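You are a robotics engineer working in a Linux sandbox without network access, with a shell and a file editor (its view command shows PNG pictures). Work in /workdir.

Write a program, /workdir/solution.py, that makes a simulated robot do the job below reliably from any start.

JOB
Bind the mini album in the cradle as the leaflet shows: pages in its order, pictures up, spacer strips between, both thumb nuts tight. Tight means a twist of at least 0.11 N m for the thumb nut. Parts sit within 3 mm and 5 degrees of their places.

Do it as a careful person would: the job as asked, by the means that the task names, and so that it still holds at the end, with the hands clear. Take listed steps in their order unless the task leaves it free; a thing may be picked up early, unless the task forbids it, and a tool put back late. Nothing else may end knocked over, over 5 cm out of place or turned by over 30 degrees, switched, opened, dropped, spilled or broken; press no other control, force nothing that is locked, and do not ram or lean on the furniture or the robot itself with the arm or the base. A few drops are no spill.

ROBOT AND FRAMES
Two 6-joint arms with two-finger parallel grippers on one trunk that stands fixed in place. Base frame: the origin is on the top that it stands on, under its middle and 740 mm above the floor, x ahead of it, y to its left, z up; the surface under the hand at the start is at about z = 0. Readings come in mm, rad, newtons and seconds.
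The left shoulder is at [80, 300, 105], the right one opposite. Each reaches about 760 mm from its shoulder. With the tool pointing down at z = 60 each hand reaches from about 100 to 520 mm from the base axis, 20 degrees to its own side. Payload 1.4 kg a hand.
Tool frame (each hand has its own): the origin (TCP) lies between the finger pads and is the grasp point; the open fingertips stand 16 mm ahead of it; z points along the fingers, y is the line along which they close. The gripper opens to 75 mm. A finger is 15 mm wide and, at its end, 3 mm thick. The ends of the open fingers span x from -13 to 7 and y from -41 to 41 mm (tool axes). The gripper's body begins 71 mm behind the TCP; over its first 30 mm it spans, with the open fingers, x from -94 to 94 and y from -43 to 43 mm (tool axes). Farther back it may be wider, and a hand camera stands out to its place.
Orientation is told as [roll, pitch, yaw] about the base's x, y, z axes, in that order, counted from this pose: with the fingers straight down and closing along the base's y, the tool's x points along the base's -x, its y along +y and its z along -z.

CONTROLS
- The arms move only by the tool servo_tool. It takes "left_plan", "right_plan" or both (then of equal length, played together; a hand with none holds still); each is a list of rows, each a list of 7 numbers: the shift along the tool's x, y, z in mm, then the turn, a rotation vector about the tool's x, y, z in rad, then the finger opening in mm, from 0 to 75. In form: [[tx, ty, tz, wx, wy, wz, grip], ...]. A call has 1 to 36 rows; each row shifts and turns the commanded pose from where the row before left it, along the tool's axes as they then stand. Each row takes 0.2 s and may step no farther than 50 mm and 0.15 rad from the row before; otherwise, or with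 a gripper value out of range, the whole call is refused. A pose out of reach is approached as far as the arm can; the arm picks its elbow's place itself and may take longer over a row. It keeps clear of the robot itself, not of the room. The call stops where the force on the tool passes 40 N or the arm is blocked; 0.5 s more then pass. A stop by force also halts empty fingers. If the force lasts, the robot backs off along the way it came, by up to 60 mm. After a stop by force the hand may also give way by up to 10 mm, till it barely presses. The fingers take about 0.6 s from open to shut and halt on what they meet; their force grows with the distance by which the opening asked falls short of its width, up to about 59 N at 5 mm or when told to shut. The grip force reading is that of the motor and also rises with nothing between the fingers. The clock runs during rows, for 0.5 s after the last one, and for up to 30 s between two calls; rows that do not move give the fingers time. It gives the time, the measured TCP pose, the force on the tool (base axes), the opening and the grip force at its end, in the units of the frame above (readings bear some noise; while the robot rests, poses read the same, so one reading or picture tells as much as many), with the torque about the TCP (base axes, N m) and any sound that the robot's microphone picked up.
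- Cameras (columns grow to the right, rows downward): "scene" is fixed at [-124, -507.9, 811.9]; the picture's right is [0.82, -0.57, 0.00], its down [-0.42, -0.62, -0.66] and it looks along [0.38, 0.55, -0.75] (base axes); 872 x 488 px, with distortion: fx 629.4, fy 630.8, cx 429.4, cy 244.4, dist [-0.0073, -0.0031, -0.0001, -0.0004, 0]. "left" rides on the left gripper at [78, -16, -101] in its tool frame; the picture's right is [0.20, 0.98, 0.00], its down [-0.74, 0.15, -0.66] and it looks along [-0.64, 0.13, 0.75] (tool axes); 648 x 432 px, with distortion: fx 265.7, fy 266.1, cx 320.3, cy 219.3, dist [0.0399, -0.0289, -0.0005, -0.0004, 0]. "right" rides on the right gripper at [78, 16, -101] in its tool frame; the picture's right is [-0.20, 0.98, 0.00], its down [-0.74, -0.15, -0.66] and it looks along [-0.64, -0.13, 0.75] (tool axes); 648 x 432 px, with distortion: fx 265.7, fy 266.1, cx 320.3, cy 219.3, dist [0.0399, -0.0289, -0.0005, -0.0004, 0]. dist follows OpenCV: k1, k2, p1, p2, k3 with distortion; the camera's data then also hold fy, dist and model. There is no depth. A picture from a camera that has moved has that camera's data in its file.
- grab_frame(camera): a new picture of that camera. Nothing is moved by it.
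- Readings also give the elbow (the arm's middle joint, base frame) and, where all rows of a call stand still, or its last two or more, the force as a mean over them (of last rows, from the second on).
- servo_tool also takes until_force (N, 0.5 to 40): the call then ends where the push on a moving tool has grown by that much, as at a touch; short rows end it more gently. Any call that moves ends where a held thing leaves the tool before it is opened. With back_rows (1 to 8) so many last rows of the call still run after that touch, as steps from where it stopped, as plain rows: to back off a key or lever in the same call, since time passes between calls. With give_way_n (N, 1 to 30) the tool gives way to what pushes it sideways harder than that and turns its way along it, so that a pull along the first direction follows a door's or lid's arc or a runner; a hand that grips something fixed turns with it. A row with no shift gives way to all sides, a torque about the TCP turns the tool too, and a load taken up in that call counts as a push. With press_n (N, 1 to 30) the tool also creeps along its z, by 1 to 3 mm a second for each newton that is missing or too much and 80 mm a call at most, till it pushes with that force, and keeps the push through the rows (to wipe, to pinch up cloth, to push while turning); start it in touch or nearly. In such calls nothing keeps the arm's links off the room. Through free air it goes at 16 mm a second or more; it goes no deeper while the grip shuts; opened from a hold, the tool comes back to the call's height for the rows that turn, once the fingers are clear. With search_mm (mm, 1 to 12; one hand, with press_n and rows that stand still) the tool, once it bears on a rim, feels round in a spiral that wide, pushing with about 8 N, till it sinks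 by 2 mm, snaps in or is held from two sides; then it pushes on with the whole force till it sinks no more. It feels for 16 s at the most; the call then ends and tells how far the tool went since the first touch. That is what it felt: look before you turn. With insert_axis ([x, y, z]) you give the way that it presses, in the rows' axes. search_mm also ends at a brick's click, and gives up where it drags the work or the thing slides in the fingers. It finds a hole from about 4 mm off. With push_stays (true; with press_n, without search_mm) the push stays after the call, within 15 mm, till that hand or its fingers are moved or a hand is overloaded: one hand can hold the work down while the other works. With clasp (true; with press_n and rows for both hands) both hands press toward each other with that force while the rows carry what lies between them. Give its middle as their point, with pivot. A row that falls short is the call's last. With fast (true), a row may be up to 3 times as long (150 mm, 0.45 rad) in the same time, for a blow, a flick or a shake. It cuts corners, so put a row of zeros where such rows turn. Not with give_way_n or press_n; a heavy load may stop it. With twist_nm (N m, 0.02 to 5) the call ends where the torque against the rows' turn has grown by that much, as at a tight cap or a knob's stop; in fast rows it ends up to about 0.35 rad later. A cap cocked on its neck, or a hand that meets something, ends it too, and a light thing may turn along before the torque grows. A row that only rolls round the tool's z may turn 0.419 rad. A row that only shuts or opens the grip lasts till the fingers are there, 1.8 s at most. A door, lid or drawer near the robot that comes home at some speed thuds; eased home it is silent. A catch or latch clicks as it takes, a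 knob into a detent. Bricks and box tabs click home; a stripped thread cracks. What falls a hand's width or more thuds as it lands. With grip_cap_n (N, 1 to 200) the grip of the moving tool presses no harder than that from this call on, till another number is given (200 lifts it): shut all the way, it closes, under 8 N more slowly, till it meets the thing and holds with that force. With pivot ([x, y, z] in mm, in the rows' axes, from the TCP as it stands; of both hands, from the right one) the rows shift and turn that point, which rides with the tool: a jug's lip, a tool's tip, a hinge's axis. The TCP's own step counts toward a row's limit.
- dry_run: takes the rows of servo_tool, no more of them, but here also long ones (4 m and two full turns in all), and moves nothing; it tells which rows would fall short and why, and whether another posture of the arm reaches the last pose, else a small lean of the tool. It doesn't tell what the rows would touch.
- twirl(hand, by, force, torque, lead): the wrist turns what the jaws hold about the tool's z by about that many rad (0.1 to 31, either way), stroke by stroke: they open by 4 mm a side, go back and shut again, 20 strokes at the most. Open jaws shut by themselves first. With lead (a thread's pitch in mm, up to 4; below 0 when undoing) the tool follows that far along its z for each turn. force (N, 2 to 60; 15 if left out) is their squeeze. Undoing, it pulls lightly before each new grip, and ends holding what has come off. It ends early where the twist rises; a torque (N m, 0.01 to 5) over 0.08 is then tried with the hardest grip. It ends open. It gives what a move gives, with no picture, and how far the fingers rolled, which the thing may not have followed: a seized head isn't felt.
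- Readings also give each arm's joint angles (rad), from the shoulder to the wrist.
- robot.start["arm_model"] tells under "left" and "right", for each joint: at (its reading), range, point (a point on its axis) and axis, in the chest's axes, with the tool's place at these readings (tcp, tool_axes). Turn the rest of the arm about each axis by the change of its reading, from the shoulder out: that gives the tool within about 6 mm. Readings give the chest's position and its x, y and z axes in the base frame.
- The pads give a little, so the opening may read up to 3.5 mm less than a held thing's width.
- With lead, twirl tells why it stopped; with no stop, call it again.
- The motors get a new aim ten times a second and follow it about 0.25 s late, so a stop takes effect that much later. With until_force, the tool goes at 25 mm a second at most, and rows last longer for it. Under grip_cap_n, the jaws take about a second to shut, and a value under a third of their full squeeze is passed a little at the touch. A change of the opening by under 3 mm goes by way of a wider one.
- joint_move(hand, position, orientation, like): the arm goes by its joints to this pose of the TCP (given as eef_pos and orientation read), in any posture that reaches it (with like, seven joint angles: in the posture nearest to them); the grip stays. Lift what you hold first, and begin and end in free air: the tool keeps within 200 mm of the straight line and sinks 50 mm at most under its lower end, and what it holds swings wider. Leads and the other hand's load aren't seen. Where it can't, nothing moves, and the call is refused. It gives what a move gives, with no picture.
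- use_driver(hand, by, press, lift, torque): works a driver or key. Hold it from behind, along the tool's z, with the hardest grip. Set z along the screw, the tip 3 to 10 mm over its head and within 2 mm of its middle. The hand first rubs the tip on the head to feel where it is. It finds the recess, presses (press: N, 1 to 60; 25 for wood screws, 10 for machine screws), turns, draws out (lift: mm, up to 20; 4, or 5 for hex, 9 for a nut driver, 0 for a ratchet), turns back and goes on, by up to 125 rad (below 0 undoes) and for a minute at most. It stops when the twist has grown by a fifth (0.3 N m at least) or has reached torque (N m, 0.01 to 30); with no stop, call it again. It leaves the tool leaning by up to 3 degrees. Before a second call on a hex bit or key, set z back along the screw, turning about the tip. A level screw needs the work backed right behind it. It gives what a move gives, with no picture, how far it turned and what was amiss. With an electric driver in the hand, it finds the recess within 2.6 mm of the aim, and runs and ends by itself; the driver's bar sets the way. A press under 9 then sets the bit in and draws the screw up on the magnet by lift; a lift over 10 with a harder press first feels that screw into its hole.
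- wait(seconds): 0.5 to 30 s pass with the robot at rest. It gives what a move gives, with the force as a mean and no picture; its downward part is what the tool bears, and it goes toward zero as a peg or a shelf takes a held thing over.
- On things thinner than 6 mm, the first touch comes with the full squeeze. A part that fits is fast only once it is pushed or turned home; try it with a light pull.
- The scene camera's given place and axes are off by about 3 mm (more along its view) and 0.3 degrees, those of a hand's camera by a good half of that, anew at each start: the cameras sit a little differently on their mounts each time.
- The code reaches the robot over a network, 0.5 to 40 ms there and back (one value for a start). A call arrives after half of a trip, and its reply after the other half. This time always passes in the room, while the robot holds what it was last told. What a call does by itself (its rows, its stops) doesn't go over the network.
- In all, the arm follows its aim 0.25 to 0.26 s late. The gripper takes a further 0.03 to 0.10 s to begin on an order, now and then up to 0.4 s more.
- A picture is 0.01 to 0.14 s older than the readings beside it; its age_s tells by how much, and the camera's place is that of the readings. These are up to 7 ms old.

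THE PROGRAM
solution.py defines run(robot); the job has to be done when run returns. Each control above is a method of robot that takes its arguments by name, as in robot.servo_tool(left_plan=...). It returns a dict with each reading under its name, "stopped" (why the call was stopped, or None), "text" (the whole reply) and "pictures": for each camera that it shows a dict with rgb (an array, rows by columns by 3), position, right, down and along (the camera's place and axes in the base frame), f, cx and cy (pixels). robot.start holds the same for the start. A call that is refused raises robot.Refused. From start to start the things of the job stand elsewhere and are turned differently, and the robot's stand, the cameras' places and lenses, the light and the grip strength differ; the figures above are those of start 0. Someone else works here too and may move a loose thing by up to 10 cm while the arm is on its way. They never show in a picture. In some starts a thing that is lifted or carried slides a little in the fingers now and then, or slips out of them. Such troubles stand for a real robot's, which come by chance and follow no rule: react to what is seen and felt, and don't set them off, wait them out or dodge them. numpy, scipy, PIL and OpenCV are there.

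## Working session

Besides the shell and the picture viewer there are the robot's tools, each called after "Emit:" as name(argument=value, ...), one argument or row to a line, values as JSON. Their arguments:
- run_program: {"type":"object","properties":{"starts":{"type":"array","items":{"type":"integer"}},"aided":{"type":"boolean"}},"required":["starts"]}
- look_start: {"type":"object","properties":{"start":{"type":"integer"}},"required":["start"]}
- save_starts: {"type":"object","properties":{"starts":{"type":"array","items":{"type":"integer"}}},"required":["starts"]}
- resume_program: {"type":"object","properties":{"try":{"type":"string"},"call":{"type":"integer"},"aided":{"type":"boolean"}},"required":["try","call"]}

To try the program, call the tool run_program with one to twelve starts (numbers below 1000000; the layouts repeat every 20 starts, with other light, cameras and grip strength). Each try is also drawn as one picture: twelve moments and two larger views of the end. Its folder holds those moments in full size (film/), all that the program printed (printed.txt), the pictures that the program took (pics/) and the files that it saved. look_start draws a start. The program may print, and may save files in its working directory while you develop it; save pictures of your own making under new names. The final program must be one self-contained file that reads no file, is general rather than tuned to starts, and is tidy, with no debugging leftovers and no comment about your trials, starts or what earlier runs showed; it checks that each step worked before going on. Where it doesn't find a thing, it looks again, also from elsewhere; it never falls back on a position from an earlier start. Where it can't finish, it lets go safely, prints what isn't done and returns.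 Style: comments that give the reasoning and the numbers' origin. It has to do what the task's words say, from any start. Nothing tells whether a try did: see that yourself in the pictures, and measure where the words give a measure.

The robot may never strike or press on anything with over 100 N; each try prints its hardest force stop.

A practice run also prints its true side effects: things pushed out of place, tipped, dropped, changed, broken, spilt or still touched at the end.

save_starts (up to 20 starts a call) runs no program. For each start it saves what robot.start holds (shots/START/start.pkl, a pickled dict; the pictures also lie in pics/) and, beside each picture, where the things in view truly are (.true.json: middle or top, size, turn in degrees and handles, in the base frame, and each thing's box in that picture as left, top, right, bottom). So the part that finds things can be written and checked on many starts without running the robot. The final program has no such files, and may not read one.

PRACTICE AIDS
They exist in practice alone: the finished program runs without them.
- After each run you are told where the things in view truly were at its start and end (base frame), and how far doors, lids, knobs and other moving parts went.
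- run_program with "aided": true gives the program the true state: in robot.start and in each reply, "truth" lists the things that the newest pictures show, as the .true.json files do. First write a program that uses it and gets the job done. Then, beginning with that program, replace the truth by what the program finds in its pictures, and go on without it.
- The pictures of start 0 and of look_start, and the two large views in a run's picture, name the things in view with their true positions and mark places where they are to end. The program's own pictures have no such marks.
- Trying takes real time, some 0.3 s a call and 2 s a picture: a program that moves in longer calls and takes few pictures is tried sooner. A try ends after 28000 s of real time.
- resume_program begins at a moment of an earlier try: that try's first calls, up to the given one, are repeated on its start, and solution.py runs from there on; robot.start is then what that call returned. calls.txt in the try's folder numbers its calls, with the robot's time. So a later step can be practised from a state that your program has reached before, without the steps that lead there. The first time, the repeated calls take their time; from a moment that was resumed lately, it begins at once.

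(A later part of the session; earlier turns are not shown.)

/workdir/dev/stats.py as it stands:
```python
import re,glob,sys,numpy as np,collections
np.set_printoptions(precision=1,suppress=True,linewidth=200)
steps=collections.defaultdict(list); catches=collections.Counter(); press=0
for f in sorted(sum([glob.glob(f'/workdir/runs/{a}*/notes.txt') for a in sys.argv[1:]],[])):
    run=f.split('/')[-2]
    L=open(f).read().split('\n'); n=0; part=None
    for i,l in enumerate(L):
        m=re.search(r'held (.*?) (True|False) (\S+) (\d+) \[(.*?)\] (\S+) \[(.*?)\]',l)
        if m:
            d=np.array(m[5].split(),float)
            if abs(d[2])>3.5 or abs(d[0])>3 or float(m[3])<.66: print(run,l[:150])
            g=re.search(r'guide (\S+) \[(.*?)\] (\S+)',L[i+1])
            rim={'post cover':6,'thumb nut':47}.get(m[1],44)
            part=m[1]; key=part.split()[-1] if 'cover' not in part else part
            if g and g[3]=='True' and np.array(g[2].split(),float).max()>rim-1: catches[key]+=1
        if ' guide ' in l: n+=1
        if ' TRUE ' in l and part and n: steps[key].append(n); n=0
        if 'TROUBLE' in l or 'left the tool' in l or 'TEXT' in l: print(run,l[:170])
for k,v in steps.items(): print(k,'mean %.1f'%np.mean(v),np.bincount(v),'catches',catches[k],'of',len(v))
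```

Emit:
run_program(
  starts=[59,60,61,72,73,75,79,62,63,64,69,76],
  aided=true,
)

```text
start 59: the program ran to its end; ended at 851 s after 670 calls; force stops 0; side effects: none; picture: runs/047_start59/film.png
truly, at the start (base frame, mm): binding cradle middle [228.0, 38.0, 23.0], turned -4.0 degrees; post cover middle [225.0, -295.0, 42.0], turned -90.0 degrees; spacer strip middle [182.0, -145.0, 22.0], turned -89.0 degrees; album page middle [335.0, 181.0, 23.0], turned -87.0 degrees; spacer strip middle [236.0, -145.0, 22.0], turned -92.0 degrees; album page middle [225.0, 331.0, 23.0], turned -89.0 degrees; spacer strip middle [290.0, -145.0, 22.0], turned -90.0 degrees; album page middle [335.0, 331.0, 23.0], turned -91.0 degrees; spacer strip middle [344.0, -145.0, 22.0], turned -88.0 degrees; album page middle [225.0, 181.0, 23.0], turned -93.0 degrees; spacer strip middle [398.0, -145.0, 22.0], turned -91.0 degrees; patterned cover middle [335.0, -295.0, 22.0], turned -92.0 degrees; thumb nut middle [345.0, 71.0, 14.0], turned 131.0 degrees; thumb nut middle [360.0, -15.0, 14.0], turned 90.0 degrees; drying rest middle [280.0, -295.0, 14.0], turned -90.0 degrees; drying rest middle [280.0, 335.0, 14.0], turned -90.0 degrees
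truly, at the end (base frame, mm): binding cradle middle [228.0, 38.0, 23.0], turned -4.0 degrees; post cover middle [228.0, 38.0, 54.0], turned -4.0 degrees; album page middle [233.0, 38.0, 42.0], turned -4.0 degrees; album page middle [233.0, 38.0, 48.0], turned -4.0 degrees; album page middle [233.0, 37.0, 55.0], turned -4.0 degrees; album page middle [234.0, 37.0, 61.0], turned -5.0 degrees; patterned cover middle [229.0, 38.0, 66.0], turned -5.0 degrees; thumb nut middle [195.0, 60.0, 74.0], turned 107.0 degrees; thumb nut middle [265.0, 54.0, 74.0], turned 76.0 degrees; drying rest middle [280.0, 335.0, 14.0], turned -90.0 degrees; drying rest middle [280.0, -295.0, 14.0], turned -90.0 degrees; drying rest middle [280.0, 185.0, 14.0], turned -90.0 degrees; drying rest middle [290.0, -145.0, 14.0], turned -90.0 degrees; napkin middle [208.0, -732.0, 23.0], its own corners [[228.0, -704.0, 2.0], [259.0, -773.0, 20.0], [283.0, -785.0, 47.0], [115.0, -799.0, 0.0]], 27% lying open; project board middle [290.0, 20.0, 4.0], turned -90.0 degrees; pen pot middle [595.0, -535.0, 49.0], turned 90.0 degrees
The album is bound and both nuts are tight.

start 60: the program ran to its end; ended at 56 s after 30 calls; force stops 0; side effects: none; picture: runs/047_start60/film.png
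truly, at the start (base frame, mm): binding cradle middle [230.0, 20.0, 23.0], turned -90.0 degrees; post cover middle [225.0, -295.0, 42.0], turned -90.0 degrees; spacer strip middle [182.0, -145.0, 22.0], turned -89.0 degrees; album page middle [335.0, 181.0, 23.0], turned -87.0 degrees; spacer strip middle [236.0, -145.0, 22.0], turned -92.0 degrees; album page middle [225.0, 331.0, 23.0], turned -89.0 degrees; spacer strip middle [290.0, -145.0, 22.0], turned -90.0 degrees; album page middle [335.0, 331.0, 23.0], turned -91.0 degrees; spacer strip middle [344.0, -145.0, 22.0], turned -88.0 degrees; album page middle [225.0, 181.0, 23.0], turned -93.0 degrees; spacer strip middle [398.0, -145.0, 22.0], turned -91.0 degrees; patterned cover middle [335.0, -295.0, 22.0], turned -92.0 degrees; thumb nut middle [360.0, 55.0, 14.0], turned 90.0 degrees; thumb nut middle [351.0, -30.0, 14.0], turned -4.0 degrees; drying rest middle [280.0, 335.0, 14.0], turned -90.0 degrees; drying rest middle [280.0, -295.0, 14.0], turned -90.0 degrees
truly, at the end (base frame, mm): binding cradle middle [230.0, 20.0, 23.0], turned -90.0 degrees; post cover middle [225.0, -295.0, 42.0], turned -90.0 degrees; spacer strip middle [182.0, -145.0, 22.0], turned -89.0 degrees; album page middle [335.0, 181.0, 23.0], turned -87.0 degrees; spacer strip middle [236.0, -145.0, 22.0], turned -92.0 degrees; album page middle [225.0, 331.0, 23.0], turned -89.0 degrees; spacer strip middle [290.0, -145.0, 22.0], turned -90.0 degrees; album page middle [335.0, 331.0, 23.0], turned -91.0 degrees; spacer strip middle [344.0, -145.0, 22.0], turned -88.0 degrees; album page middle [225.0, 181.0, 23.0], turned -93.0 degrees; spacer strip middle [398.0, -145.0, 22.0], turned -91.0 degrees; patterned cover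 middle [335.0, -295.0, 22.0], turned -92.0 degrees; thumb nut middle [360.0, 55.0, 14.0], turned 90.0 degrees; thumb nut middle [351.0, -30.0, 14.0], turned -4.0 degrees; drying rest middle [280.0, 335.0, 14.0], turned -90.0 degrees; drying rest middle [280.0, -295.0, 14.0], turned -90.0 degrees
Stopped: the leaflet cannot be read.
Not done: post cover, patterned cover, red page, yellow page, green page, blue page, spacer strip, spacer strip, spacer strip, spacer strip, spacer strip, thumb nut, thumb nut.

start 61: the program ran to its end; ended at 788 s after 615 calls; force stops 0; side effects: none; picture: runs/047_start61/film.png
truly, at the start (base frame, mm): binding cradle middle [248.0, 68.0, 23.0], turned 171.0 degrees; post cover middle [225.0, -245.0, 42.0], turned -90.0 degrees; spacer strip middle [182.0, -95.0, 22.0], turned -89.0 degrees; album page middle [335.0, 231.0, 23.0], turned -87.0 degrees; spacer strip middle [236.0, -95.0, 22.0], turned -92.0 degrees; album page middle [225.0, 381.0, 23.0], turned -89.0 degrees; spacer strip middle [290.0, -95.0, 22.0], turned -90.0 degrees; album page middle [335.0, 381.0, 23.0], turned -91.0 degrees; spacer strip middle [344.0, -95.0, 22.0], turned -88.0 degrees; album page middle [225.0, 231.0, 23.0], turned -93.0 degrees; spacer strip middle [398.0, -95.0, 22.0], turned -91.0 degrees; patterned cover middle [335.0, -245.0, 22.0], turned -92.0 degrees; thumb nut middle [360.0, 105.0, 14.0], turned 90.0 degrees; thumb nut middle [360.0, 35.0, 14.0], turned 90.0 degrees; drying rest middle [280.0, -245.0, 14.0], turned -90.0 degrees; drying rest middle [280.0, 235.0, 14.0], turned -90.0 degrees
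truly, at the end (base frame, mm): binding cradle middle [248.0, 68.0, 23.0], turned 171.0 degrees; post cover middle [248.0, 67.0, 54.0], turned -9.0 degrees; album page middle [253.0, 67.0, 42.0], turned -8.0 degrees; album page middle [253.0, 67.0, 48.0], turned -8.0 degrees; album page middle [253.0, 66.0, 55.0], turned -9.0 degrees; album page middle [253.0, 67.0, 61.0], turned -9.0 degrees; spacer strip middle [251.0, 86.0, 50.0], turned -9.0 degrees; patterned cover middle [248.0, 67.0, 66.0], turned -10.0 degrees; thumb nut middle [286.0, 81.0, 73.0], turned 63.0 degrees; thumb nut middle [216.0, 92.0, 73.0], turned 54.0 degrees; drying rest middle [280.0, 385.0, 14.0], turned -90.0 degrees; drying rest middle [280.0, -245.0, 14.0], turned -90.0 degrees; drying rest middle [280.0, 235.0, 14.0], turned -90.0 degrees; drying rest middle [290.0, -95.0, 14.0], turned -90.0 degrees; napkin middle [208.0, -682.0, 23.0], its own corners [[228.0, -654.0, 2.0], [259.0, -723.0, 20.0], [283.0, -735.0, 47.0], [115.0, -749.0, 0.0]], 27% lying open; project board middle [290.0, 70.0, 4.0], turned -90.0 degrees
The album is bound and both nuts are tight.

start 72: the program ran to its end; ended at 765 s after 571 calls; force stops 0; side effects: none; picture: runs/047_start72/film.png
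truly, at the start (base frame, mm): binding cradle middle [240.0, 9.0, 23.0], turned 165.0 degrees; post cover middle [225.0, -295.0, 42.0], turned -90.0 degrees; spacer strip middle [182.0, -145.0, 22.0], turned -89.0 degrees; album page middle [335.0, 181.0, 23.0], turned -87.0 degrees; spacer strip middle [236.0, -145.0, 22.0], turned -92.0 degrees; album page middle [225.0, 331.0, 23.0], turned -89.0 degrees; spacer strip middle [290.0, -145.0, 22.0], turned -90.0 degrees; album page middle [335.0, 331.0, 23.0], turned -91.0 degrees; spacer strip middle [344.0, -145.0, 22.0], turned -88.0 degrees; album page middle [225.0, 181.0, 23.0], turned -93.0 degrees; spacer strip middle [398.0, -145.0, 22.0], turned -91.0 degrees; patterned cover middle [335.0, -295.0, 22.0], turned -92.0 degrees; thumb nut middle [360.0, 55.0, 14.0], turned 90.0 degrees; thumb nut middle [360.0, -15.0, 14.0], turned 90.0 degrees; drying rest middle [280.0, 335.0, 14.0], turned -90.0 degrees; drying rest middle [280.0, -295.0, 14.0], turned -90.0 degrees
truly, at the end (base frame, mm): binding cradle middle [240.0, 9.0, 23.0], turned 165.0 degrees; post cover middle [241.0, 9.0, 54.0], turned -15.0 degrees; spacer strip middle [247.0, 28.0, 50.0], turned 165.0 degrees; album page middle [246.0, 8.0, 42.0], turned -15.0 degrees; spacer strip middle [245.0, 29.0, 43.0], turned -15.0 degrees; album page middle [245.0, 9.0, 48.0], turned -15.0 degrees; spacer strip middle [245.0, 28.0, 37.0], turned 165.0 degrees; album page middle [246.0, 9.0, 54.0], turned -15.0 degrees; spacer strip middle [246.0, 27.0, 56.0], turned 165.0 degrees; album page middle [245.0, 8.0, 61.0], turned -15.0 degrees; spacer strip middle [246.0, 28.0, 63.0], turned -15.0 degrees; patterned cover middle [335.0, -295.0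, 22.0], turned -92.0 degrees; thumb nut middle [360.0, 55.0, 14.0], turned 90.0 degrees; thumb nut middle [360.0, -15.0, 14.0], turned 90.0 degrees; drying rest middle [280.0, 335.0, 14.0], turned -90.0 degrees; drying rest middle [280.0, -295.0, 14.0], turned -90.0 degrees
Trouble: the spacer strip caught on its way down.
Trouble: the spacer strip is not to be found.
Trouble: the spacer strip is not to be found.
Trouble: the spacer strip is not to be found.
Trouble: the spacer strip is not to be found.
Stopped: 5 attempts at the spacer strip have failed.
Not done: patterned cover, spacer strip, thumb nut, thumb nut.

start 73: the program ran to its end; ended at 790 s after 610 calls; force stops 0; side effects: none; picture: runs/047_start73/film.png
truly, at the start (base frame, mm): binding cradle middle [266.0, 68.0, 23.0], turned -67.0 degrees; post cover middle [275.0, -245.0, 42.0], turned -90.0 degrees; spacer strip middle [232.0, -95.0, 22.0], turned -89.0 degrees; album page middle [385.0, 231.0, 23.0], turned -87.0 degrees; spacer strip middle [286.0, -95.0, 22.0], turned -92.0 degrees; album page middle [275.0, 381.0, 23.0], turned -89.0 degrees; spacer strip middle [340.0, -95.0, 22.0], turned -90.0 degrees; album page middle [385.0, 381.0, 23.0], turned -91.0 degrees; spacer strip middle [394.0, -95.0, 22.0], turned -88.0 degrees; album page middle [275.0, 231.0, 23.0], turned -93.0 degrees; spacer strip middle [448.0, -95.0, 22.0], turned -91.0 degrees; patterned cover middle [385.0, -245.0, 22.0], turned -92.0 degrees; thumb nut middle [410.0, 105.0, 14.0], turned 90.0 degrees; thumb nut middle [421.0, 45.0, 14.0], turned -172.0 degrees; drying rest middle [330.0, 235.0, 14.0], turned -90.0 degrees; drying rest middle [330.0, -245.0, 14.0], turned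 -90.0 degrees
truly, at the end (base frame, mm): binding cradle middle [266.0, 68.0, 23.0], turned -67.0 degrees; post cover middle [266.0, 67.0, 54.0], turned -67.0 degrees; album page middle [268.0, 63.0, 42.0], turned -67.0 degrees; album page middle [268.0, 63.0, 48.0], turned -67.0 degrees; album page middle [268.0, 63.0, 55.0], turned -67.0 degrees; album page middle [267.0, 63.0, 61.0], turned -67.0 degrees; patterned cover middle [266.0, 67.0, 66.0], turned -67.0 degrees; thumb nut middle [270.0, 107.0, 73.0], turned -12.0 degrees; thumb nut middle [297.0, 43.0, 74.0], turned 172.0 degrees; drying rest middle [330.0, 385.0, 14.0], turned -90.0 degrees; drying rest middle [330.0, -245.0, 14.0], turned -90.0 degrees; drying rest middle [330.0, 235.0, 14.0], turned -90.0 degrees; drying rest middle [340.0, -95.0, 14.0], turned -90.0 degrees; napkin middle [258.0, -682.0, 23.0], its own corners [[278.0, -654.0, 2.0], [309.0, -723.0, 20.0], [333.0, -735.0, 47.0], [165.0, -749.0, 0.0]], 27% lying open; project board middle [340.0, 70.0, 4.0], turned -90.0 degrees; napkin middle [43.0, -669.0, 21.0], its own corners [[53.0, -625.0, 0.0], [96.0, -715.0, 7.0], [-23.0, -782.0, 0.0], [-70.0, -616.0, 0.0]], 35% lying open
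Trouble: the thumb nut is no longer where it was.
The album is bound and both nuts are tight.

start 75: the program ran to its end; ended at 827 s after 648 calls; force stops 0; side effects: none; picture: runs/047_start75/film.png
truly, at the start (base frame, mm): binding cradle middle [234.0, 51.0, 23.0], turned 12.0 degrees; post cover middle [225.0, -245.0, 42.0], turned -90.0 degrees; spacer strip middle [182.0, -95.0, 22.0], turned -89.0 degrees; album page middle [335.0, 231.0, 23.0], turned -87.0 degrees; spacer strip middle [236.0, -95.0, 22.0], turned -92.0 degrees; album page middle [225.0, 381.0, 23.0], turned -89.0 degrees; spacer strip middle [290.0, -95.0, 22.0], turned -90.0 degrees; album page middle [335.0, 381.0, 23.0], turned -91.0 degrees; spacer strip middle [344.0, -95.0, 22.0], turned -88.0 degrees; album page middle [225.0, 231.0, 23.0], turned -93.0 degrees; spacer strip middle [398.0, -95.0, 22.0], turned -91.0 degrees; patterned cover middle [335.0, -245.0, 22.0], turned -92.0 degrees; thumb nut middle [360.0, 105.0, 14.0], turned 90.0 degrees; thumb nut middle [360.0, 35.0, 14.0], turned 90.0 degrees; drying rest middle [280.0, -245.0, 14.0], turned -90.0 degrees; drying rest middle [280.0, 235.0, 14.0], turned -90.0 degrees
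truly, at the end (base frame, mm): binding cradle middle [234.0, 51.0, 23.0], turned 12.0 degrees; post cover middle [234.0, 51.0, 54.0], turned -168.0 degrees; spacer strip middle [239.0, 32.0, 43.0], turned -167.0 degrees; album page middle [230.0, 49.0, 42.0], turned -167.0 degrees; spacer strip middle [239.0, 32.0, 50.0], turned -167.0 degrees; album page middle [231.0, 50.0, 48.0], turned -167.0 degrees; spacer strip middle [239.0, 32.0, 56.0], turned -167.0 degrees; album page middle [229.0, 49.0, 55.0], turned -167.0 degrees; spacer strip middle [239.0, 32.0, 37.0], turned -168.0 degrees; album page middle [230.0, 50.0, 61.0], turned -167.0 degrees; spacer strip middle [239.0, 32.0, 63.0], turned -168.0 degrees; patterned cover middle [235.0, 50.0, 66.0], turned -168.0 degrees; thumb nut middle [273.0, 40.0, 74.0], turned 76.0 degrees; thumb nut middle [204.0, 25.0, 74.0], turned 81.0 degrees; drying rest middle [280.0, 385.0, 14.0], turned -90.0 degrees; drying rest middle [280.0, -245.0, 14.0], turned -90.0 degrees
The album is bound and both nuts are tight.

start 79: the program ran to its end; ended at 652 s after 508 calls; force stops 0; side effects: none; picture: runs/047_start79/film.png
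truly, at the start (base frame, mm): binding cradle middle [228.0, 38.0, 23.0], turned -4.0 degrees; post cover middle [225.0, -295.0, 42.0], turned -90.0 degrees; spacer strip middle [182.0, -145.0, 22.0], turned -89.0 degrees; album page middle [335.0, 181.0, 23.0], turned -87.0 degrees; spacer strip middle [236.0, -145.0, 22.0], turned -92.0 degrees; album page middle [225.0, 331.0, 23.0], turned -89.0 degrees; spacer strip middle [290.0, -145.0, 22.0], turned -90.0 degrees; album page middle [335.0, 331.0, 23.0], turned -91.0 degrees; spacer strip middle [344.0, -145.0, 22.0], turned -88.0 degrees; album page middle [225.0, 181.0, 23.0], turned -93.0 degrees; spacer strip middle [398.0, -145.0, 22.0], turned -91.0 degrees; patterned cover middle [335.0, -295.0, 22.0], turned -92.0 degrees; thumb nut middle [345.0, 71.0, 14.0], turned 131.0 degrees; thumb nut middle [360.0, -15.0, 14.0], turned 90.0 degrees; drying rest middle [280.0, -295.0, 14.0], turned -90.0 degrees; drying rest middle [280.0, 335.0, 14.0], turned -90.0 degrees
truly, at the end (base frame, mm): binding cradle middle [229.0, 38.0, 23.0], turned -4.0 degrees; post cover middle [312.0, -60.0, 32.0], turned 66.0 degrees; spacer strip middle [329.0, -66.0, 39.0], turned -112.0 degrees; album page middle [314.0, -55.0, 34.0], turned 68.0 degrees; spacer strip middle [331.0, -69.0, 27.0], turned -112.0 degrees; album page middle [315.0, -57.0, 27.0], turned 68.0 degrees; spacer strip middle [330.0, -67.0, 33.0], turned -112.0 degrees; album page middle [315.0, -58.0, 21.0], turned 68.0 degrees; spacer strip middle [349.0, -146.0, 22.0], turned -88.0 degrees; album page middle [225.0, 180.0, 23.0], turned -93.0 degrees; spacer strip middle [394.0, -145.0, 22.0], turned -91.0 degrees; patterned cover middle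 [335.0, -295.0, 22.0], turned -92.0 degrees; thumb nut middle [345.0, 71.0, 14.0], turned 131.0 degrees; thumb nut middle [360.0, -15.0, 14.0], turned 90.0 degrees; drying rest middle [280.0, 335.0, 14.0], turned -90.0 degrees; drying rest middle [280.0, -295.0, 14.0], turned -90.0 degrees
Trouble: the spacer strip caught on its way down.
Trouble: the spacer strip caught on its way down.
Trouble: the album is no longer where it was.
Trouble: the album is no longer where it was.
Trouble: the album is no longer where it was.
Stopped: 5 attempts at the spacer strip have failed.
Not done: patterned cover, blue page, spacer strip, spacer strip, thumb nut, thumb nut.

start 62: the program ran to its end; ended at 782 s after 588 calls; force stops 0; side effects: none; picture: runs/047_start62/film.png
truly, at the start (base frame, mm): binding cradle middle [230.0, -80.0, 23.0], turned -90.0 degrees; post cover middle [225.0, -395.0, 42.0], turned -90.0 degrees; spacer strip middle [182.0, -245.0, 22.0], turned -89.0 degrees; album page middle [335.0, 81.0, 23.0], turned -87.0 degrees; spacer strip middle [236.0, -245.0, 22.0], turned -92.0 degrees; album page middle [225.0, 231.0, 23.0], turned -89.0 degrees; spacer strip middle [290.0, -245.0, 22.0], turned -90.0 degrees; album page middle [335.0, 231.0, 23.0], turned -91.0 degrees; spacer strip middle [344.0, -245.0, 22.0], turned -88.0 degrees; album page middle [225.0, 81.0, 23.0], turned -93.0 degrees; spacer strip middle [398.0, -245.0, 22.0], turned -91.0 degrees; patterned cover middle [335.0, -395.0, 22.0], turned -92.0 degrees; thumb nut middle [351.0, -28.0, 14.0], turned 14.0 degrees; thumb nut middle [367.0, -130.0, 14.0], turned -36.0 degrees; drying rest middle [290.0, -245.0, 14.0], turned -90.0 degrees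; drying rest middle [280.0, 235.0, 14.0], turned -90.0 degrees
truly, at the end (base frame, mm): binding cradle middle [230.0, -80.0, 23.0], turned -90.0 degrees; post cover middle [230.0, -80.0, 54.0], turned -90.0 degrees; spacer strip middle [249.0, -79.0, 50.0], turned -90.0 degrees; album page middle [230.0, -84.0, 42.0], turned -90.0 degrees; spacer strip middle [249.0, -79.0, 56.0], turned 90.0 degrees; album page middle [230.0, -84.0, 48.0], turned -90.0 degrees; spacer strip middle [249.0, -79.0, 43.0], turned 90.0 degrees; album page middle [230.0, -84.0, 55.0], turned -90.0 degrees; album page middle [230.0, -84.0, 61.0], turned -90.0 degrees; spacer strip middle [249.0, -80.0, 63.0], turned 90.0 degrees; patterned cover middle [231.0, -80.0, 66.0], turned -90.0 degrees; thumb nut middle [249.0, -45.0, 74.0], turned 33.0 degrees; thumb nut middle [249.0, -115.0, 74.0], turned -4.0 degrees; drying rest middle [280.0, -395.0, 14.0], turned -90.0 degrees; drying rest middle [280.0, 235.0, 14.0], turned -90.0 degrees; drying rest middle [290.0, -245.0, 14.0], turned -90.0 degrees
The album is bound and both nuts are tight.

start 63: the program ran to its end; ended at 778 s after 617 calls; force stops 0; side effects: none; picture: runs/047_start63/film.png
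truly, at the start (base frame, mm): binding cradle middle [280.0, 20.0, 23.0], turned -90.0 degrees; post cover middle [275.0, -295.0, 42.0], turned -90.0 degrees; spacer strip middle [232.0, -145.0, 22.0], turned -89.0 degrees; album page middle [385.0, 181.0, 23.0], turned -87.0 degrees; spacer strip middle [286.0, -145.0, 22.0], turned -92.0 degrees; album page middle [275.0, 331.0, 23.0], turned -89.0 degrees; spacer strip middle [340.0, -145.0, 22.0], turned -90.0 degrees; album page middle [385.0, 331.0, 23.0], turned -91.0 degrees; spacer strip middle [394.0, -145.0, 22.0], turned -88.0 degrees; album page middle [275.0, 181.0, 23.0], turned -93.0 degrees; spacer strip middle [448.0, -145.0, 22.0], turned -91.0 degrees; patterned cover middle [385.0, -295.0, 22.0], turned -92.0 degrees; thumb nut middle [410.0, 55.0, 14.0], turned 90.0 degrees; thumb nut middle [410.0, -15.0, 14.0], turned 90.0 degrees; drying rest middle [330.0, -295.0, 14.0], turned -90.0 degrees; drying rest middle [330.0, 335.0, 14.0], turned -90.0 degrees
truly, at the end (base frame, mm): binding cradle middle [280.0, 20.0, 23.0], turned -90.0 degrees; post cover middle [280.0, 21.0, 54.0], turned -90.0 degrees; spacer strip middle [300.0, 21.0, 50.0], turned -90.0 degrees; album page middle [281.0, 16.0, 42.0], turned -90.0 degrees; spacer strip middle [299.0, 20.0, 56.0], turned -90.0 degrees; album page middle [281.0, 16.0, 48.0], turned -90.0 degrees; spacer strip middle [300.0, 21.0, 37.0], turned -91.0 degrees; album page middle [281.0, 16.0, 55.0], turned -90.0 degrees; spacer strip middle [300.0, 21.0, 43.0], turned 90.0 degrees; album page middle [280.0, 16.0, 61.0], turned -91.0 degrees; spacer strip middle [299.0, 20.0, 63.0], turned 89.0 degrees; patterned cover middle [281.0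, 20.0, 66.0], turned -91.0 degrees; thumb nut middle [299.0, 55.0, 74.0], turned 83.0 degrees; thumb nut middle [299.0, -15.0, 74.0], turned 80.0 degrees; drying rest middle [330.0, 335.0, 14.0], turned -90.0 degrees; drying rest middle [330.0, -295.0, 14.0], turned -90.0 degrees
The album is bound and both nuts are tight.

start 64: the program ran to its end; ended at 786 s after 638 calls; force stops 0; side effects: none; picture: runs/047_start64/film.png
truly, at the start (base frame, mm): binding cradle middle [280.0, 70.0, 23.0], turned -90.0 degrees; post cover middle [275.0, -245.0, 42.0], turned -90.0 degrees; spacer strip middle [232.0, -95.0, 22.0], turned -89.0 degrees; album page middle [385.0, 231.0, 23.0], turned -87.0 degrees; spacer strip middle [286.0, -95.0, 22.0], turned -92.0 degrees; album page middle [275.0, 381.0, 23.0], turned -89.0 degrees; spacer strip middle [340.0, -95.0, 22.0], turned -90.0 degrees; album page middle [385.0, 381.0, 23.0], turned -91.0 degrees; spacer strip middle [394.0, -95.0, 22.0], turned -88.0 degrees; album page middle [275.0, 231.0, 23.0], turned -93.0 degrees; spacer strip middle [448.0, -95.0, 22.0], turned -91.0 degrees; patterned cover middle [385.0, -245.0, 22.0], turned -92.0 degrees; thumb nut middle [410.0, 105.0, 14.0], turned 90.0 degrees; thumb nut middle [391.0, 34.0, 14.0], turned -76.0 degrees; drying rest middle [330.0, -245.0, 14.0], turned -90.0 degrees; drying rest middle [330.0, 235.0, 14.0], turned -90.0 degrees
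truly, at the end (base frame, mm): binding cradle middle [280.0, 70.0, 23.0], turned -90.0 degrees; post cover middle [280.0, 70.0, 54.0], turned -90.0 degrees; album page middle [280.0, 65.0, 42.0], turned -90.0 degrees; album page middle [280.0, 64.0, 48.0], turned -90.0 degrees; album page middle [280.0, 65.0, 55.0], turned -90.0 degrees; album page middle [279.0, 65.0, 61.0], turned -90.0 degrees; patterned cover middle [279.0, 70.0, 66.0], turned -91.0 degrees; thumb nut middle [299.0, 35.0, 74.0], turned 69.0 degrees; thumb nut middle [299.0, 105.0, 74.0], turned -83.0 degrees; drying rest middle [330.0, 385.0, 14.0], turned -90.0 degrees; drying rest middle [330.0, -245.0, 14.0], turned -90.0 degrees; drying rest middle [330.0, 235.0, 14.0], turned -90.0 degrees; drying rest middle [340.0, -95.0, 14.0], turned -90.0 degrees; napkin middle [258.0, -682.0, 23.0], its own corners [[278.0, -654.0, 2.0], [309.0, -723.0, 20.0], [333.0, -735.0, 47.0], [165.0, -749.0, 0.0]], 27% lying open; project board middle [340.0, 70.0, 4.0], turned -90.0 degrees; napkin middle [43.0, -669.0, 21.0], its own corners [[53.0, -625.0, 0.0], [96.0, -715.0, 7.0], [-23.0, -782.0, 0.0], [-70.0, -616.0, 0.0]], 35% lying open
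The album is bound and both nuts are tight.

start 69: the program ran to its end; ended at 786 s after 619 calls; force stops 0; side effects: none; picture: runs/047_start69/film.png
truly, at the start (base frame, mm): binding cradle middle [230.0, -30.0, 23.0], turned -90.0 degrees; post cover middle [225.0, -345.0, 42.0], turned -90.0 degrees; spacer strip middle [182.0, -195.0, 22.0], turned -89.0 degrees; album page middle [335.0, 131.0, 23.0], turned -87.0 degrees; spacer strip middle [236.0, -195.0, 22.0], turned -92.0 degrees; album page middle [225.0, 281.0, 23.0], turned -89.0 degrees; spacer strip middle [290.0, -195.0, 22.0], turned -90.0 degrees; album page middle [335.0, 281.0, 23.0], turned -91.0 degrees; spacer strip middle [344.0, -195.0, 22.0], turned -88.0 degrees; album page middle [225.0, 131.0, 23.0], turned -93.0 degrees; spacer strip middle [398.0, -195.0, 22.0], turned -91.0 degrees; patterned cover middle [335.0, -345.0, 22.0], turned -92.0 degrees; thumb nut middle [360.0, 5.0, 14.0], turned 90.0 degrees; thumb nut middle [360.0, -65.0, 14.0], turned 90.0 degrees; drying rest middle [280.0, 285.0, 14.0], turned -90.0 degrees; drying rest middle [280.0, -345.0, 14.0], turned -90.0 degrees
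truly, at the end (base frame, mm): binding cradle middle [230.0, -30.0, 23.0], turned -90.0 degrees; post cover middle [230.0, -30.0, 54.0], turned -90.0 degrees; spacer strip middle [250.0, -31.0, 63.0], turned -91.0 degrees; album page middle [231.0, -35.0, 42.0], turned -91.0 degrees; spacer strip middle [250.0, -30.0, 56.0], turned -90.0 degrees; album page middle [231.0, -35.0, 48.0], turned -91.0 degrees; album page middle [230.0, -35.0, 55.0], turned -90.0 degrees; spacer strip middle [250.0, -30.0, 43.0], turned -91.0 degrees; album page middle [230.0, -35.0, 61.0], turned -90.0 degrees; spacer strip middle [250.0, -31.0, 50.0], turned -90.0 degrees; patterned cover middle [231.0, -30.0, 66.0], turned -90.0 degrees; thumb nut middle [249.0, -65.0, 73.0], turned 86.0 degrees; thumb nut middle [250.0, 5.0, 73.0], turned 97.0 degrees; drying rest middle [280.0, -345.0, 14.0], turned -90.0 degrees; drying rest middle [280.0, 285.0, 14.0], turned -90.0 degrees; drying rest middle [290.0, -195.0, 14.0], turned -90.0 degrees
The album is bound and both nuts are tight.

start 76: the program ran to its end; ended at 807 s after 614 calls; force stops 0; side effects: none; picture: runs/047_start76/film.png
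truly, at the start (base frame, mm): binding cradle middle [230.0, 20.0, 23.0], turned -90.0 degrees; post cover middle [225.0, -295.0, 42.0], turned -90.0 degrees; spacer strip middle [182.0, -145.0, 22.0], turned -89.0 degrees; album page middle [335.0, 181.0, 23.0], turned -87.0 degrees; spacer strip middle [236.0, -145.0, 22.0], turned -92.0 degrees; album page middle [225.0, 331.0, 23.0], turned -89.0 degrees; spacer strip middle [290.0, -145.0, 22.0], turned -90.0 degrees; album page middle [335.0, 331.0, 23.0], turned -91.0 degrees; spacer strip middle [344.0, -145.0, 22.0], turned -88.0 degrees; album page middle [225.0, 181.0, 23.0], turned -93.0 degrees; spacer strip middle [398.0, -145.0, 22.0], turned -91.0 degrees; patterned cover middle [335.0, -295.0, 22.0], turned -92.0 degrees; thumb nut middle [360.0, 55.0, 14.0], turned 90.0 degrees; thumb nut middle [360.0, -15.0, 14.0], turned 90.0 degrees; drying rest middle [280.0, 335.0, 14.0], turned -90.0 degrees; drying rest middle [280.0, -295.0, 14.0], turned -90.0 degrees
truly, at the end (base frame, mm): binding cradle middle [230.0, 20.0, 23.0], turned -90.0 degrees; post cover middle [230.0, 20.0, 54.0], turned -91.0 degrees; spacer strip middle [249.0, 20.0, 43.0], turned -91.0 degrees; album page middle [230.0, 15.0, 42.0], turned -91.0 degrees; album page middle [230.0, 15.0, 48.0], turned -91.0 degrees; spacer strip middle [249.0, 20.0, 37.0], turned -91.0 degrees; album page middle [230.0, 16.0, 55.0], turned -91.0 degrees; spacer strip middle [249.0, 21.0, 50.0], turned 90.0 degrees; album page middle [229.0, 15.0, 61.0], turned -91.0 degrees; patterned cover middle [229.0, 20.0, 66.0], turned -91.0 degrees; thumb nut middle [248.0, -15.0, 73.0], turned 65.0 degrees; thumb nut middle [249.0, 55.0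, 74.0], turned 34.0 degrees; drying rest middle [280.0, 335.0, 14.0], turned -90.0 degrees; drying rest middle [280.0, -295.0, 14.0], turned -90.0 degrees; drying rest middle [280.0, 185.0, 14.0], turned -90.0 degrees; drying rest middle [290.0, -145.0, 14.0], turned -90.0 degrees
The album is bound and both nuts are tight.
```

```bash
cd /workdir; python dev/stats.py 047 | cut -c1-170; echo; n=$(grep -n TROUBLE runs/047_start72/notes.txt | head -1 | cut -d: -f1); sed -n "$((n-62)),$((n+22))p" runs/047_start72/notes.txt | cut -c1-210
```

```text
047_start59 #123 c295 359s held spacer strip True 0.72 68 [ 2.46 0.25 -5.63 0.29 3.73 0.63] 19.20 [2.4 4.6 5.8]
047_start59 #151 c361 433s held spacer strip True 0.88 69 [-2.49 -0.26 3.76 0.06 -2.44 -0.16] 18.90 [0.9 2.2 1.1]
047_start61 #15 c33 65s held post cover True 0.83 292 [-0.09 0.06 7.08 -0.46 -2.49 -0.26] 59.20 [-0.4 -0.4 1.4]
047_start61 #115 c272 333s held blue page True 0.95 199 [-0.19 -0.01 4.69 0.82 -1.58 0.23] 57.30 [-3.5 3.7 -0.6]
047_start69 #42 c96 129s held red page True 0.95 199 [-0.03 -0.04 9.1 0.35 -4.05 -0.33] 57.00 [ 0.2 -0.2 2.4]
047_start69 #67 c156 196s held green page True 0.92 202 [-0.14 -0. 5.1 0.42 -2.34 0.04] 57.20 [ 1.7 -5. 1.8]
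047_start72 #160 c368 431s held spacer strip True 0.97 73 [-2.83 -0.34 4.43 -0.35 -2.95 0.05] 19.30 [0.5 4. 1.6]
047_start72 #172 c393 454s TROUBLE the spacer strip caught on its way down
047_start72 #190 c435 515s TROUBLE the spacer strip is not to be found
047_start72 #208 c478 590s TROUBLE the spacer strip is not to be found
047_start72 #226 c521 666s TROUBLE the spacer strip is not to be found
047_start72 #244 c564 743s TROUBLE the spacer strip is not to be found
047_start73 #145 c343 401s TROUBLE the thumb nut is no longer where it was
047_start76 #138 c327 397s held patterned cover True 0.97 166 [-0.09 0.01 6.97 -0.03 -2.4 -0.07] 59.10 [ 0.8 -0.2 2.1]
047_start79 #22 c47 77s held post cover True 0.62 267 [ 0.25 0.4 -1.47 -0.78 -0.77 -0.19] 59.20 [-0.2 0.2 3. ]
047_start79 #52 c116 153s held red page True 0.88 196 [ 0.31 -0.02 3.82 0.74 -1.3 0.09] 57.40 [ 1.1 -0.8 1.4]
047_start79 #80 c177 212s held spacer strip True 0.81 73 [ 1.05 0.54 -3.84 0.4 -1.06 -0.65] 19.10 [1.2 1.1 0.5]
047_start79 #143 c331 386s held spacer strip True 0.74 74 [ 4.61 0.67 -3.26 0.53 -0.37 0.24] 19.20 [2.3 4.7 1.6]
047_start79 #147 c339 394s held spacer strip True 0.72 72 [-4.53 -0.26 1.62 -0.29 2.01 0.21] 19.20 [-0.1 6.8 2. ]
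047_start79 #152 c349 404s held spacer strip True 0.74 73 [ 3.26 0.44 1.66 0.19 -4.48 -0.33] 19.20 [1.4 8.3 3. ]
047_start79 #152 c349 404s TROUBLE the spacer strip caught on its way down
047_start79 #159 c366 441s held spacer strip True 0.96 73 [-5.84 -1.02 4.84 -1.49 0.07 -0.79] 19.20 [-0.4 -1.6 1.5]
047_start79 #172 c392 461s held spacer strip True 0.72 71 [ 0.77 0.62 -4.85 0.4 -0.12 -0.83] 19.20 [2.3 2. 0.4]
047_start79 #174 c396 467s held spacer strip True 0.78 74 [-2.19 -0.15 3.56 0.25 -1.79 0.21] 19.20 [0.9 3.7 2.4]
047_start79 #175 c398 469s held spacer strip True 0.83 75 [ 3.72 0.43 -2.94 0.1 -0.24 -0.02] 19.20 [-0.9 2. 0. ]
047_start79 #184 c417 486s TROUBLE the spacer strip caught on its way down
047_start79 #196 c451 545s TROUBLE the album is no longer where it was
047_start79 #203 c468 580s TROUBLE the album is no longer where it was
047_start79 #214 c500 637s TROUBLE the album is no longer where it was
post cover mean 7.5 [0 0 0 1 0 2 2 0 2 2 0 1 0 1] catches 1 of 11
strip mean 7.7 [ 0  0  0  1  5 11  7  7  4  7  3  1  0  2  1  0  1  0  0  1  1] catches 3 of 52
page mean 6.3 [ 0  0  0  0  6  8 11  9  4  2  3] catches 0 of 43
patterned cover mean 5.1 [0 0 0 0 3 3 2 1] catches 0 of 9
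nut mean 4.2 [ 0  0  0  4 10  2  1  0  1] catches 0 of 18

#141 c329 395s PLAN spacer strip right 0.02 [-1. 0. 0.]
#142 c331 399s lying spacer strip True 1.00 128 [-0.03 -0.09 0.02 0. 0. -0.08]
#143 c333 401s lying spacer strip True 1.00 128 [ 0.04 0. 0.03 -0. 0. 0.11]
#143 c333 401s grasp error [ 0.69 0.79 -4.74] [-1.1 -1.1 2. ]
#144 c335 402s lying spacer strip True 1.00 98 [-0.01 0.02 -0.01 0.02 0. -0.03]
#144 c335 402s grasp error [ 0.7 -0.32 1.32] [0.2 0.1 2.5]
#145 c337 403s lying spacer strip True 1.00 98 [ 0.03 0. 0. 0.01 0. -0. ]
#145 c337 403s grasp error [ 0.53 -0.39 1.12] [-2.8 -0.9 -1.2]
#145 c338 405s shut 19.30 28.2
#146 c340 406s held spacer strip True 0.96 73 [-0.65 -0.01 0.26 0.06 -0.11 -0.01] 19.30 [ 0.1 0.9 -2.8]
#147 c342 411s held spacer strip True 0.95 74 [ 1.16 0.24 -1.21 -0.02 0.36 0.18] 19.30 [-0.3 0.6 1.8]
#147 c342 411s album True 0.86 146 0.73 56 [-0.1 -0.26 -0. 0. 0. 0.21] [-0.28 -0.26]
#148 c344 413s held spacer strip True 0.92 73 [-0.66 -0.15 0.55 -0.12 -0.05 -0.1 ] 19.30 [-4.2 -4.1 -0.8]
#148 c344 413s guide 2.38 [55.23 55.05] False
#149 c346 414s held spacer strip True 0.96 74 [ 1.09 0.11 -1.32 0.32 0.54 -0.05] 19.30 [-1.3 -1.5 1.6]
#149 c346 414s guide 1.30 [47.67 46.76] False
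#150 c348 416s held spacer strip True 0.93 72 [ 0.64 0.05 -1.33 0.41 1.09 -0.03] 19.30 [2.3 3.1 1.7]
#150 c348 416s guide 0.98 [48.3 46.59] False
#151 c350 417s held spacer strip True 0.96 73 [-2.13 -0.24 3.25 -0.09 -1.99 0.01] 19.30 [3.1 2.7 2.9]
#151 c350 417s guide 0.91 [41.25 43.18] False
#152 c352 419s held spacer strip True 0.93 73 [ 2. 0.17 -2.94 0.4 1.82 -0.04] 19.30 [-2.2 -3.7 -0.4]
#152 c352 419s guide 1.68 [50.06 48.84] False
#153 c354 420s held spacer strip True 0.92 72 [ 0.37 0.05 -0.62 0.21 1.15 0.03] 19.30 [3.1 4.7 2.8]
#153 c354 420s guide 0.79 [48.23 46.04] False
#154 c356 422s held spacer strip True 0.90 72 [ 0.26 0.05 -0.53 0. 0.52 0.04] 19.30 [2.7 4.5 2.3]
#154 c356 422s guide 1.94 [46.64 45.35] False
#155 c358 424s held spacer strip True 0.89 72 [ 0.1 0.05 -0.16 0.03 0.18 -0.03] 19.30 [2.8 4.6 1.6]
#155 c358 424s guide 2.16 [46.42 45.82] False
#156 c360 425s held spacer strip True 0.88 72 [ 0.05 -0.01 -0.12 0.02 0.02 0. ] 19.30 [2.2 4.4 2. ]
#156 c360 425s guide 2.14 [47.84 47.22] False
#157 c362 426s held spacer strip True 0.88 72 [ 0.06 0. -0.09 0.08 0.12 0. ] 19.30 [1. 3.8 0.3]
#157 c362 426s guide 2.10 [47.84 46.81] False
#158 c364 428s held spacer strip True 0.85 72 [ 0.01 -0. -0.04 0.01 -0.03 -0.01] 19.30 [-1. -0.1 0.9]
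#158 c364 428s guide 1.91 [48.19 47.2 ] False
#159 c366 429s held spacer strip True 0.90 72 [ 0.13 0.03 -0.19 -0.02 0.29 0. ] 19.30 [0.7 2.9 1.7]
#159 c366 429s guide 2.33 [47.26 46.21] False
#160 c368 431s held spacer strip True 0.97 73 [-2.83 -0.34 4.43 -0.35 -2.95 0.05] 19.30 [0.5 4. 1.6]
#160 c368 431s guide 1.06 [40.43 43.03] False
#161 c370 433s held spacer strip True 0.95 73 [-0.08 -0.03 0.15 -0.11 -0.06 -0.01] 19.30 [-1. 0.4 1.3]
#161 c370 433s guide 3.34 [46.5 47.95] False
#162 c372 435s held spacer strip True 0.95 73 [-0.26 -0.05 0.46 0.13 -0.32 -0.01] 19.30 [-1.5 0.7 2.9]
#162 c372 435s guide 2.66 [45.24 46.46] False
#163 c374 437s held spacer strip True 0.93 72 [ 0.49 0.12 -0.92 0.06 0.64 0.09] 19.30 [0.7 2.7 1.4]
#163 c374 437s guide 3.89 [46.06 46.35] False
#164 c376 438s held spacer strip True 0.90 72 [ 1.91 0.13 -2.69 0.18 1.42 -0.16] 19.30 [0.9 1.3 0.8]
#164 c376 438s guide 1.22 [50.4 49.44] False
#165 c378 440s held spacer strip True 0.93 72 [ 0.11 0.07 -0.21 -0.05 0.25 0.06] 19.30 [4.3 3.4 5.8]
#165 c378 440s guide 0.68 [48.15 47.63] False
#166 c380 441s held spacer strip True 0.96 74 [-2.37 -0.26 3.4 -0.37 -0.58 -0.01] 19.30 [ 3.2 2.8 14. ]
#166 c380 441s guide 3.01 [43.29 43.56] True
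#167 c382 443s held spacer strip True 0.99 73 [ 0.38 0.08 -0.66 -0.1 0.48 0.11] 19.30 [ 0.2 -0.6 1.9]
#167 c382 443s guide 2.16 [46.2 45.89] False
#168 c384 445s held spacer strip True 0.99 73 [ 0.33 0.01 -0.61 -0.02 0.45 0.03] 19.30 [3.7 5.6 1.4]
#168 c384 445s guide 1.46 [45.22 44.15] False
#169 c386 447s held spacer strip True 0.96 73 [-0.64 -0.07 1.22 -0.27 -0.94 -0.07] 19.30 [2.4 3.1 0.1]
#169 c386 447s guide 1.33 [44.28 45.78] False
#170 c388 449s held spacer strip True 0.99 73 [ 0.72 0.02 -1.34 0.64 1. -0.08] 19.30 [-1.9 -4.3 -0.3]
#170 c388 449s guide 0.49 [49.22 48.97] False
#171 c390 450s held spacer strip True 0.90 73 [ 1.49 0.19 -1.7 0.01 0.56 -0.03] 19.30 [0.1 1.9 1.1]
#171 c390 450s guide 1.97 [48.78 47.85] False
#172 c392 453s held spacer strip True 0.97 74 [-2.17 -0.22 2.88 -0.28 -1.41 0.06] 19.30 [2.4 4.1 1.5]
#172 c392 453s guide 0.96 [41.73 42.87] False
#172 c393 454s TROUBLE the spacer strip caught on its way down
#178 c409 475s cradle 0.60 392 [ 0.64 -0.71 -0.44 0.09 0.03 1.08]
#178 c409 475s left on album spacer strip 0.60 155 [ 0.9 0.44 7.13 -1.05 0.51 1.01]
#178 c409 475s search patterned cover 0.95 0.95 [ 0.03 0.01 -0.1 -0.13 0.05 -0.05]
#178 c409 475s search patterned cover 0.72 0.83 [ 0.13 0.01 -1.99 -0.16 5.28 -0.04]
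#178 c409 475s search thumb nut 0.98 0.99 [ 0.11 0.1 -0.4 -0. 0. -0. ]
#178 c409 475s search thumb nut 0.97 0.98 [ 0.12 -0.05 -0.35 0. 0. -0. ]
#178 c409 475s found [('patterned cover', [334.0, -295.0, 20.0]), ('thumb nut', [360.0, -15.0, 8.0]), ('thumb nut', [360.0, 55.0, 8.0]), ('spacer strip', None)]
#190 c435 515s cradle 0.59 488 [ 0.61 -0.68 -0.45 0.12 0.03 0.96]
#190 c435 515s search patterned cover 0.97 0.97 [ 0.01 -0.01 0.04 -0.18 0.03 0. ]
#190 c435 515s search thumb nut 0.97 0.97 [ 0.04 0.03 -0.15 -0. 0. 0. ]
#190 c435 515s search thumb nut 0.95 0.96 [ 0.04 -0.03 -0.22 0. 0. 0. ]
#190 c435 515s found [('patterned cover', [334.0, -295.0, 20.0]), ('thumb nut', [360.0, -15.0, 8.0]), ('thumb nut', [360.0, 55.0, 8.0]), ('spacer strip', None)]
#190 c435 515s TROUBLE the spacer strip is not to be found
#196 c452 552s cradle 0.60 392 [ 0.68 -0.73 -0.42 0.13 0.06 0.93]
#196 c452 552s search patterned cover 0.95 0.95 [ 0.03 0.01 -0.07 -0.02 0.01 -0.01]
#196 c452 552s search thumb nut 0.97 0.98 [ 0.11 -0.08 -0.36 0. 0. -0. ]
#196 c452 552s search thumb nut 0.98 0.98 [ 0.12 0.11 -0.36 0. 0. 0. ]
#196 c452 552s found [('patterned cover', [334.0, -295.0, 20.0]), ('thumb nut', [360.0, -15.0, 8.0]), ('thumb nut', [360.0, 55.0, 8.0]), ('spacer strip', None)]
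#208 c478 590s cradle 0.59 485 [ 0.57 -0.67 -0.42 0.11 0.03 1.05]
#208 c478 590s search patterned cover 0.95 0.95 [ 0.01 0. 0.01 -0.11 0.1 -0. ]
#208 c478 590s search thumb nut 0.98 0.97 [ 0. 0.03 -0.08 -0. 0. 0. ]
#208 c478 590s search thumb nut 0.95 0.95 [ 0.04 -0.04 -0.19 0. 0. -0. ]
```

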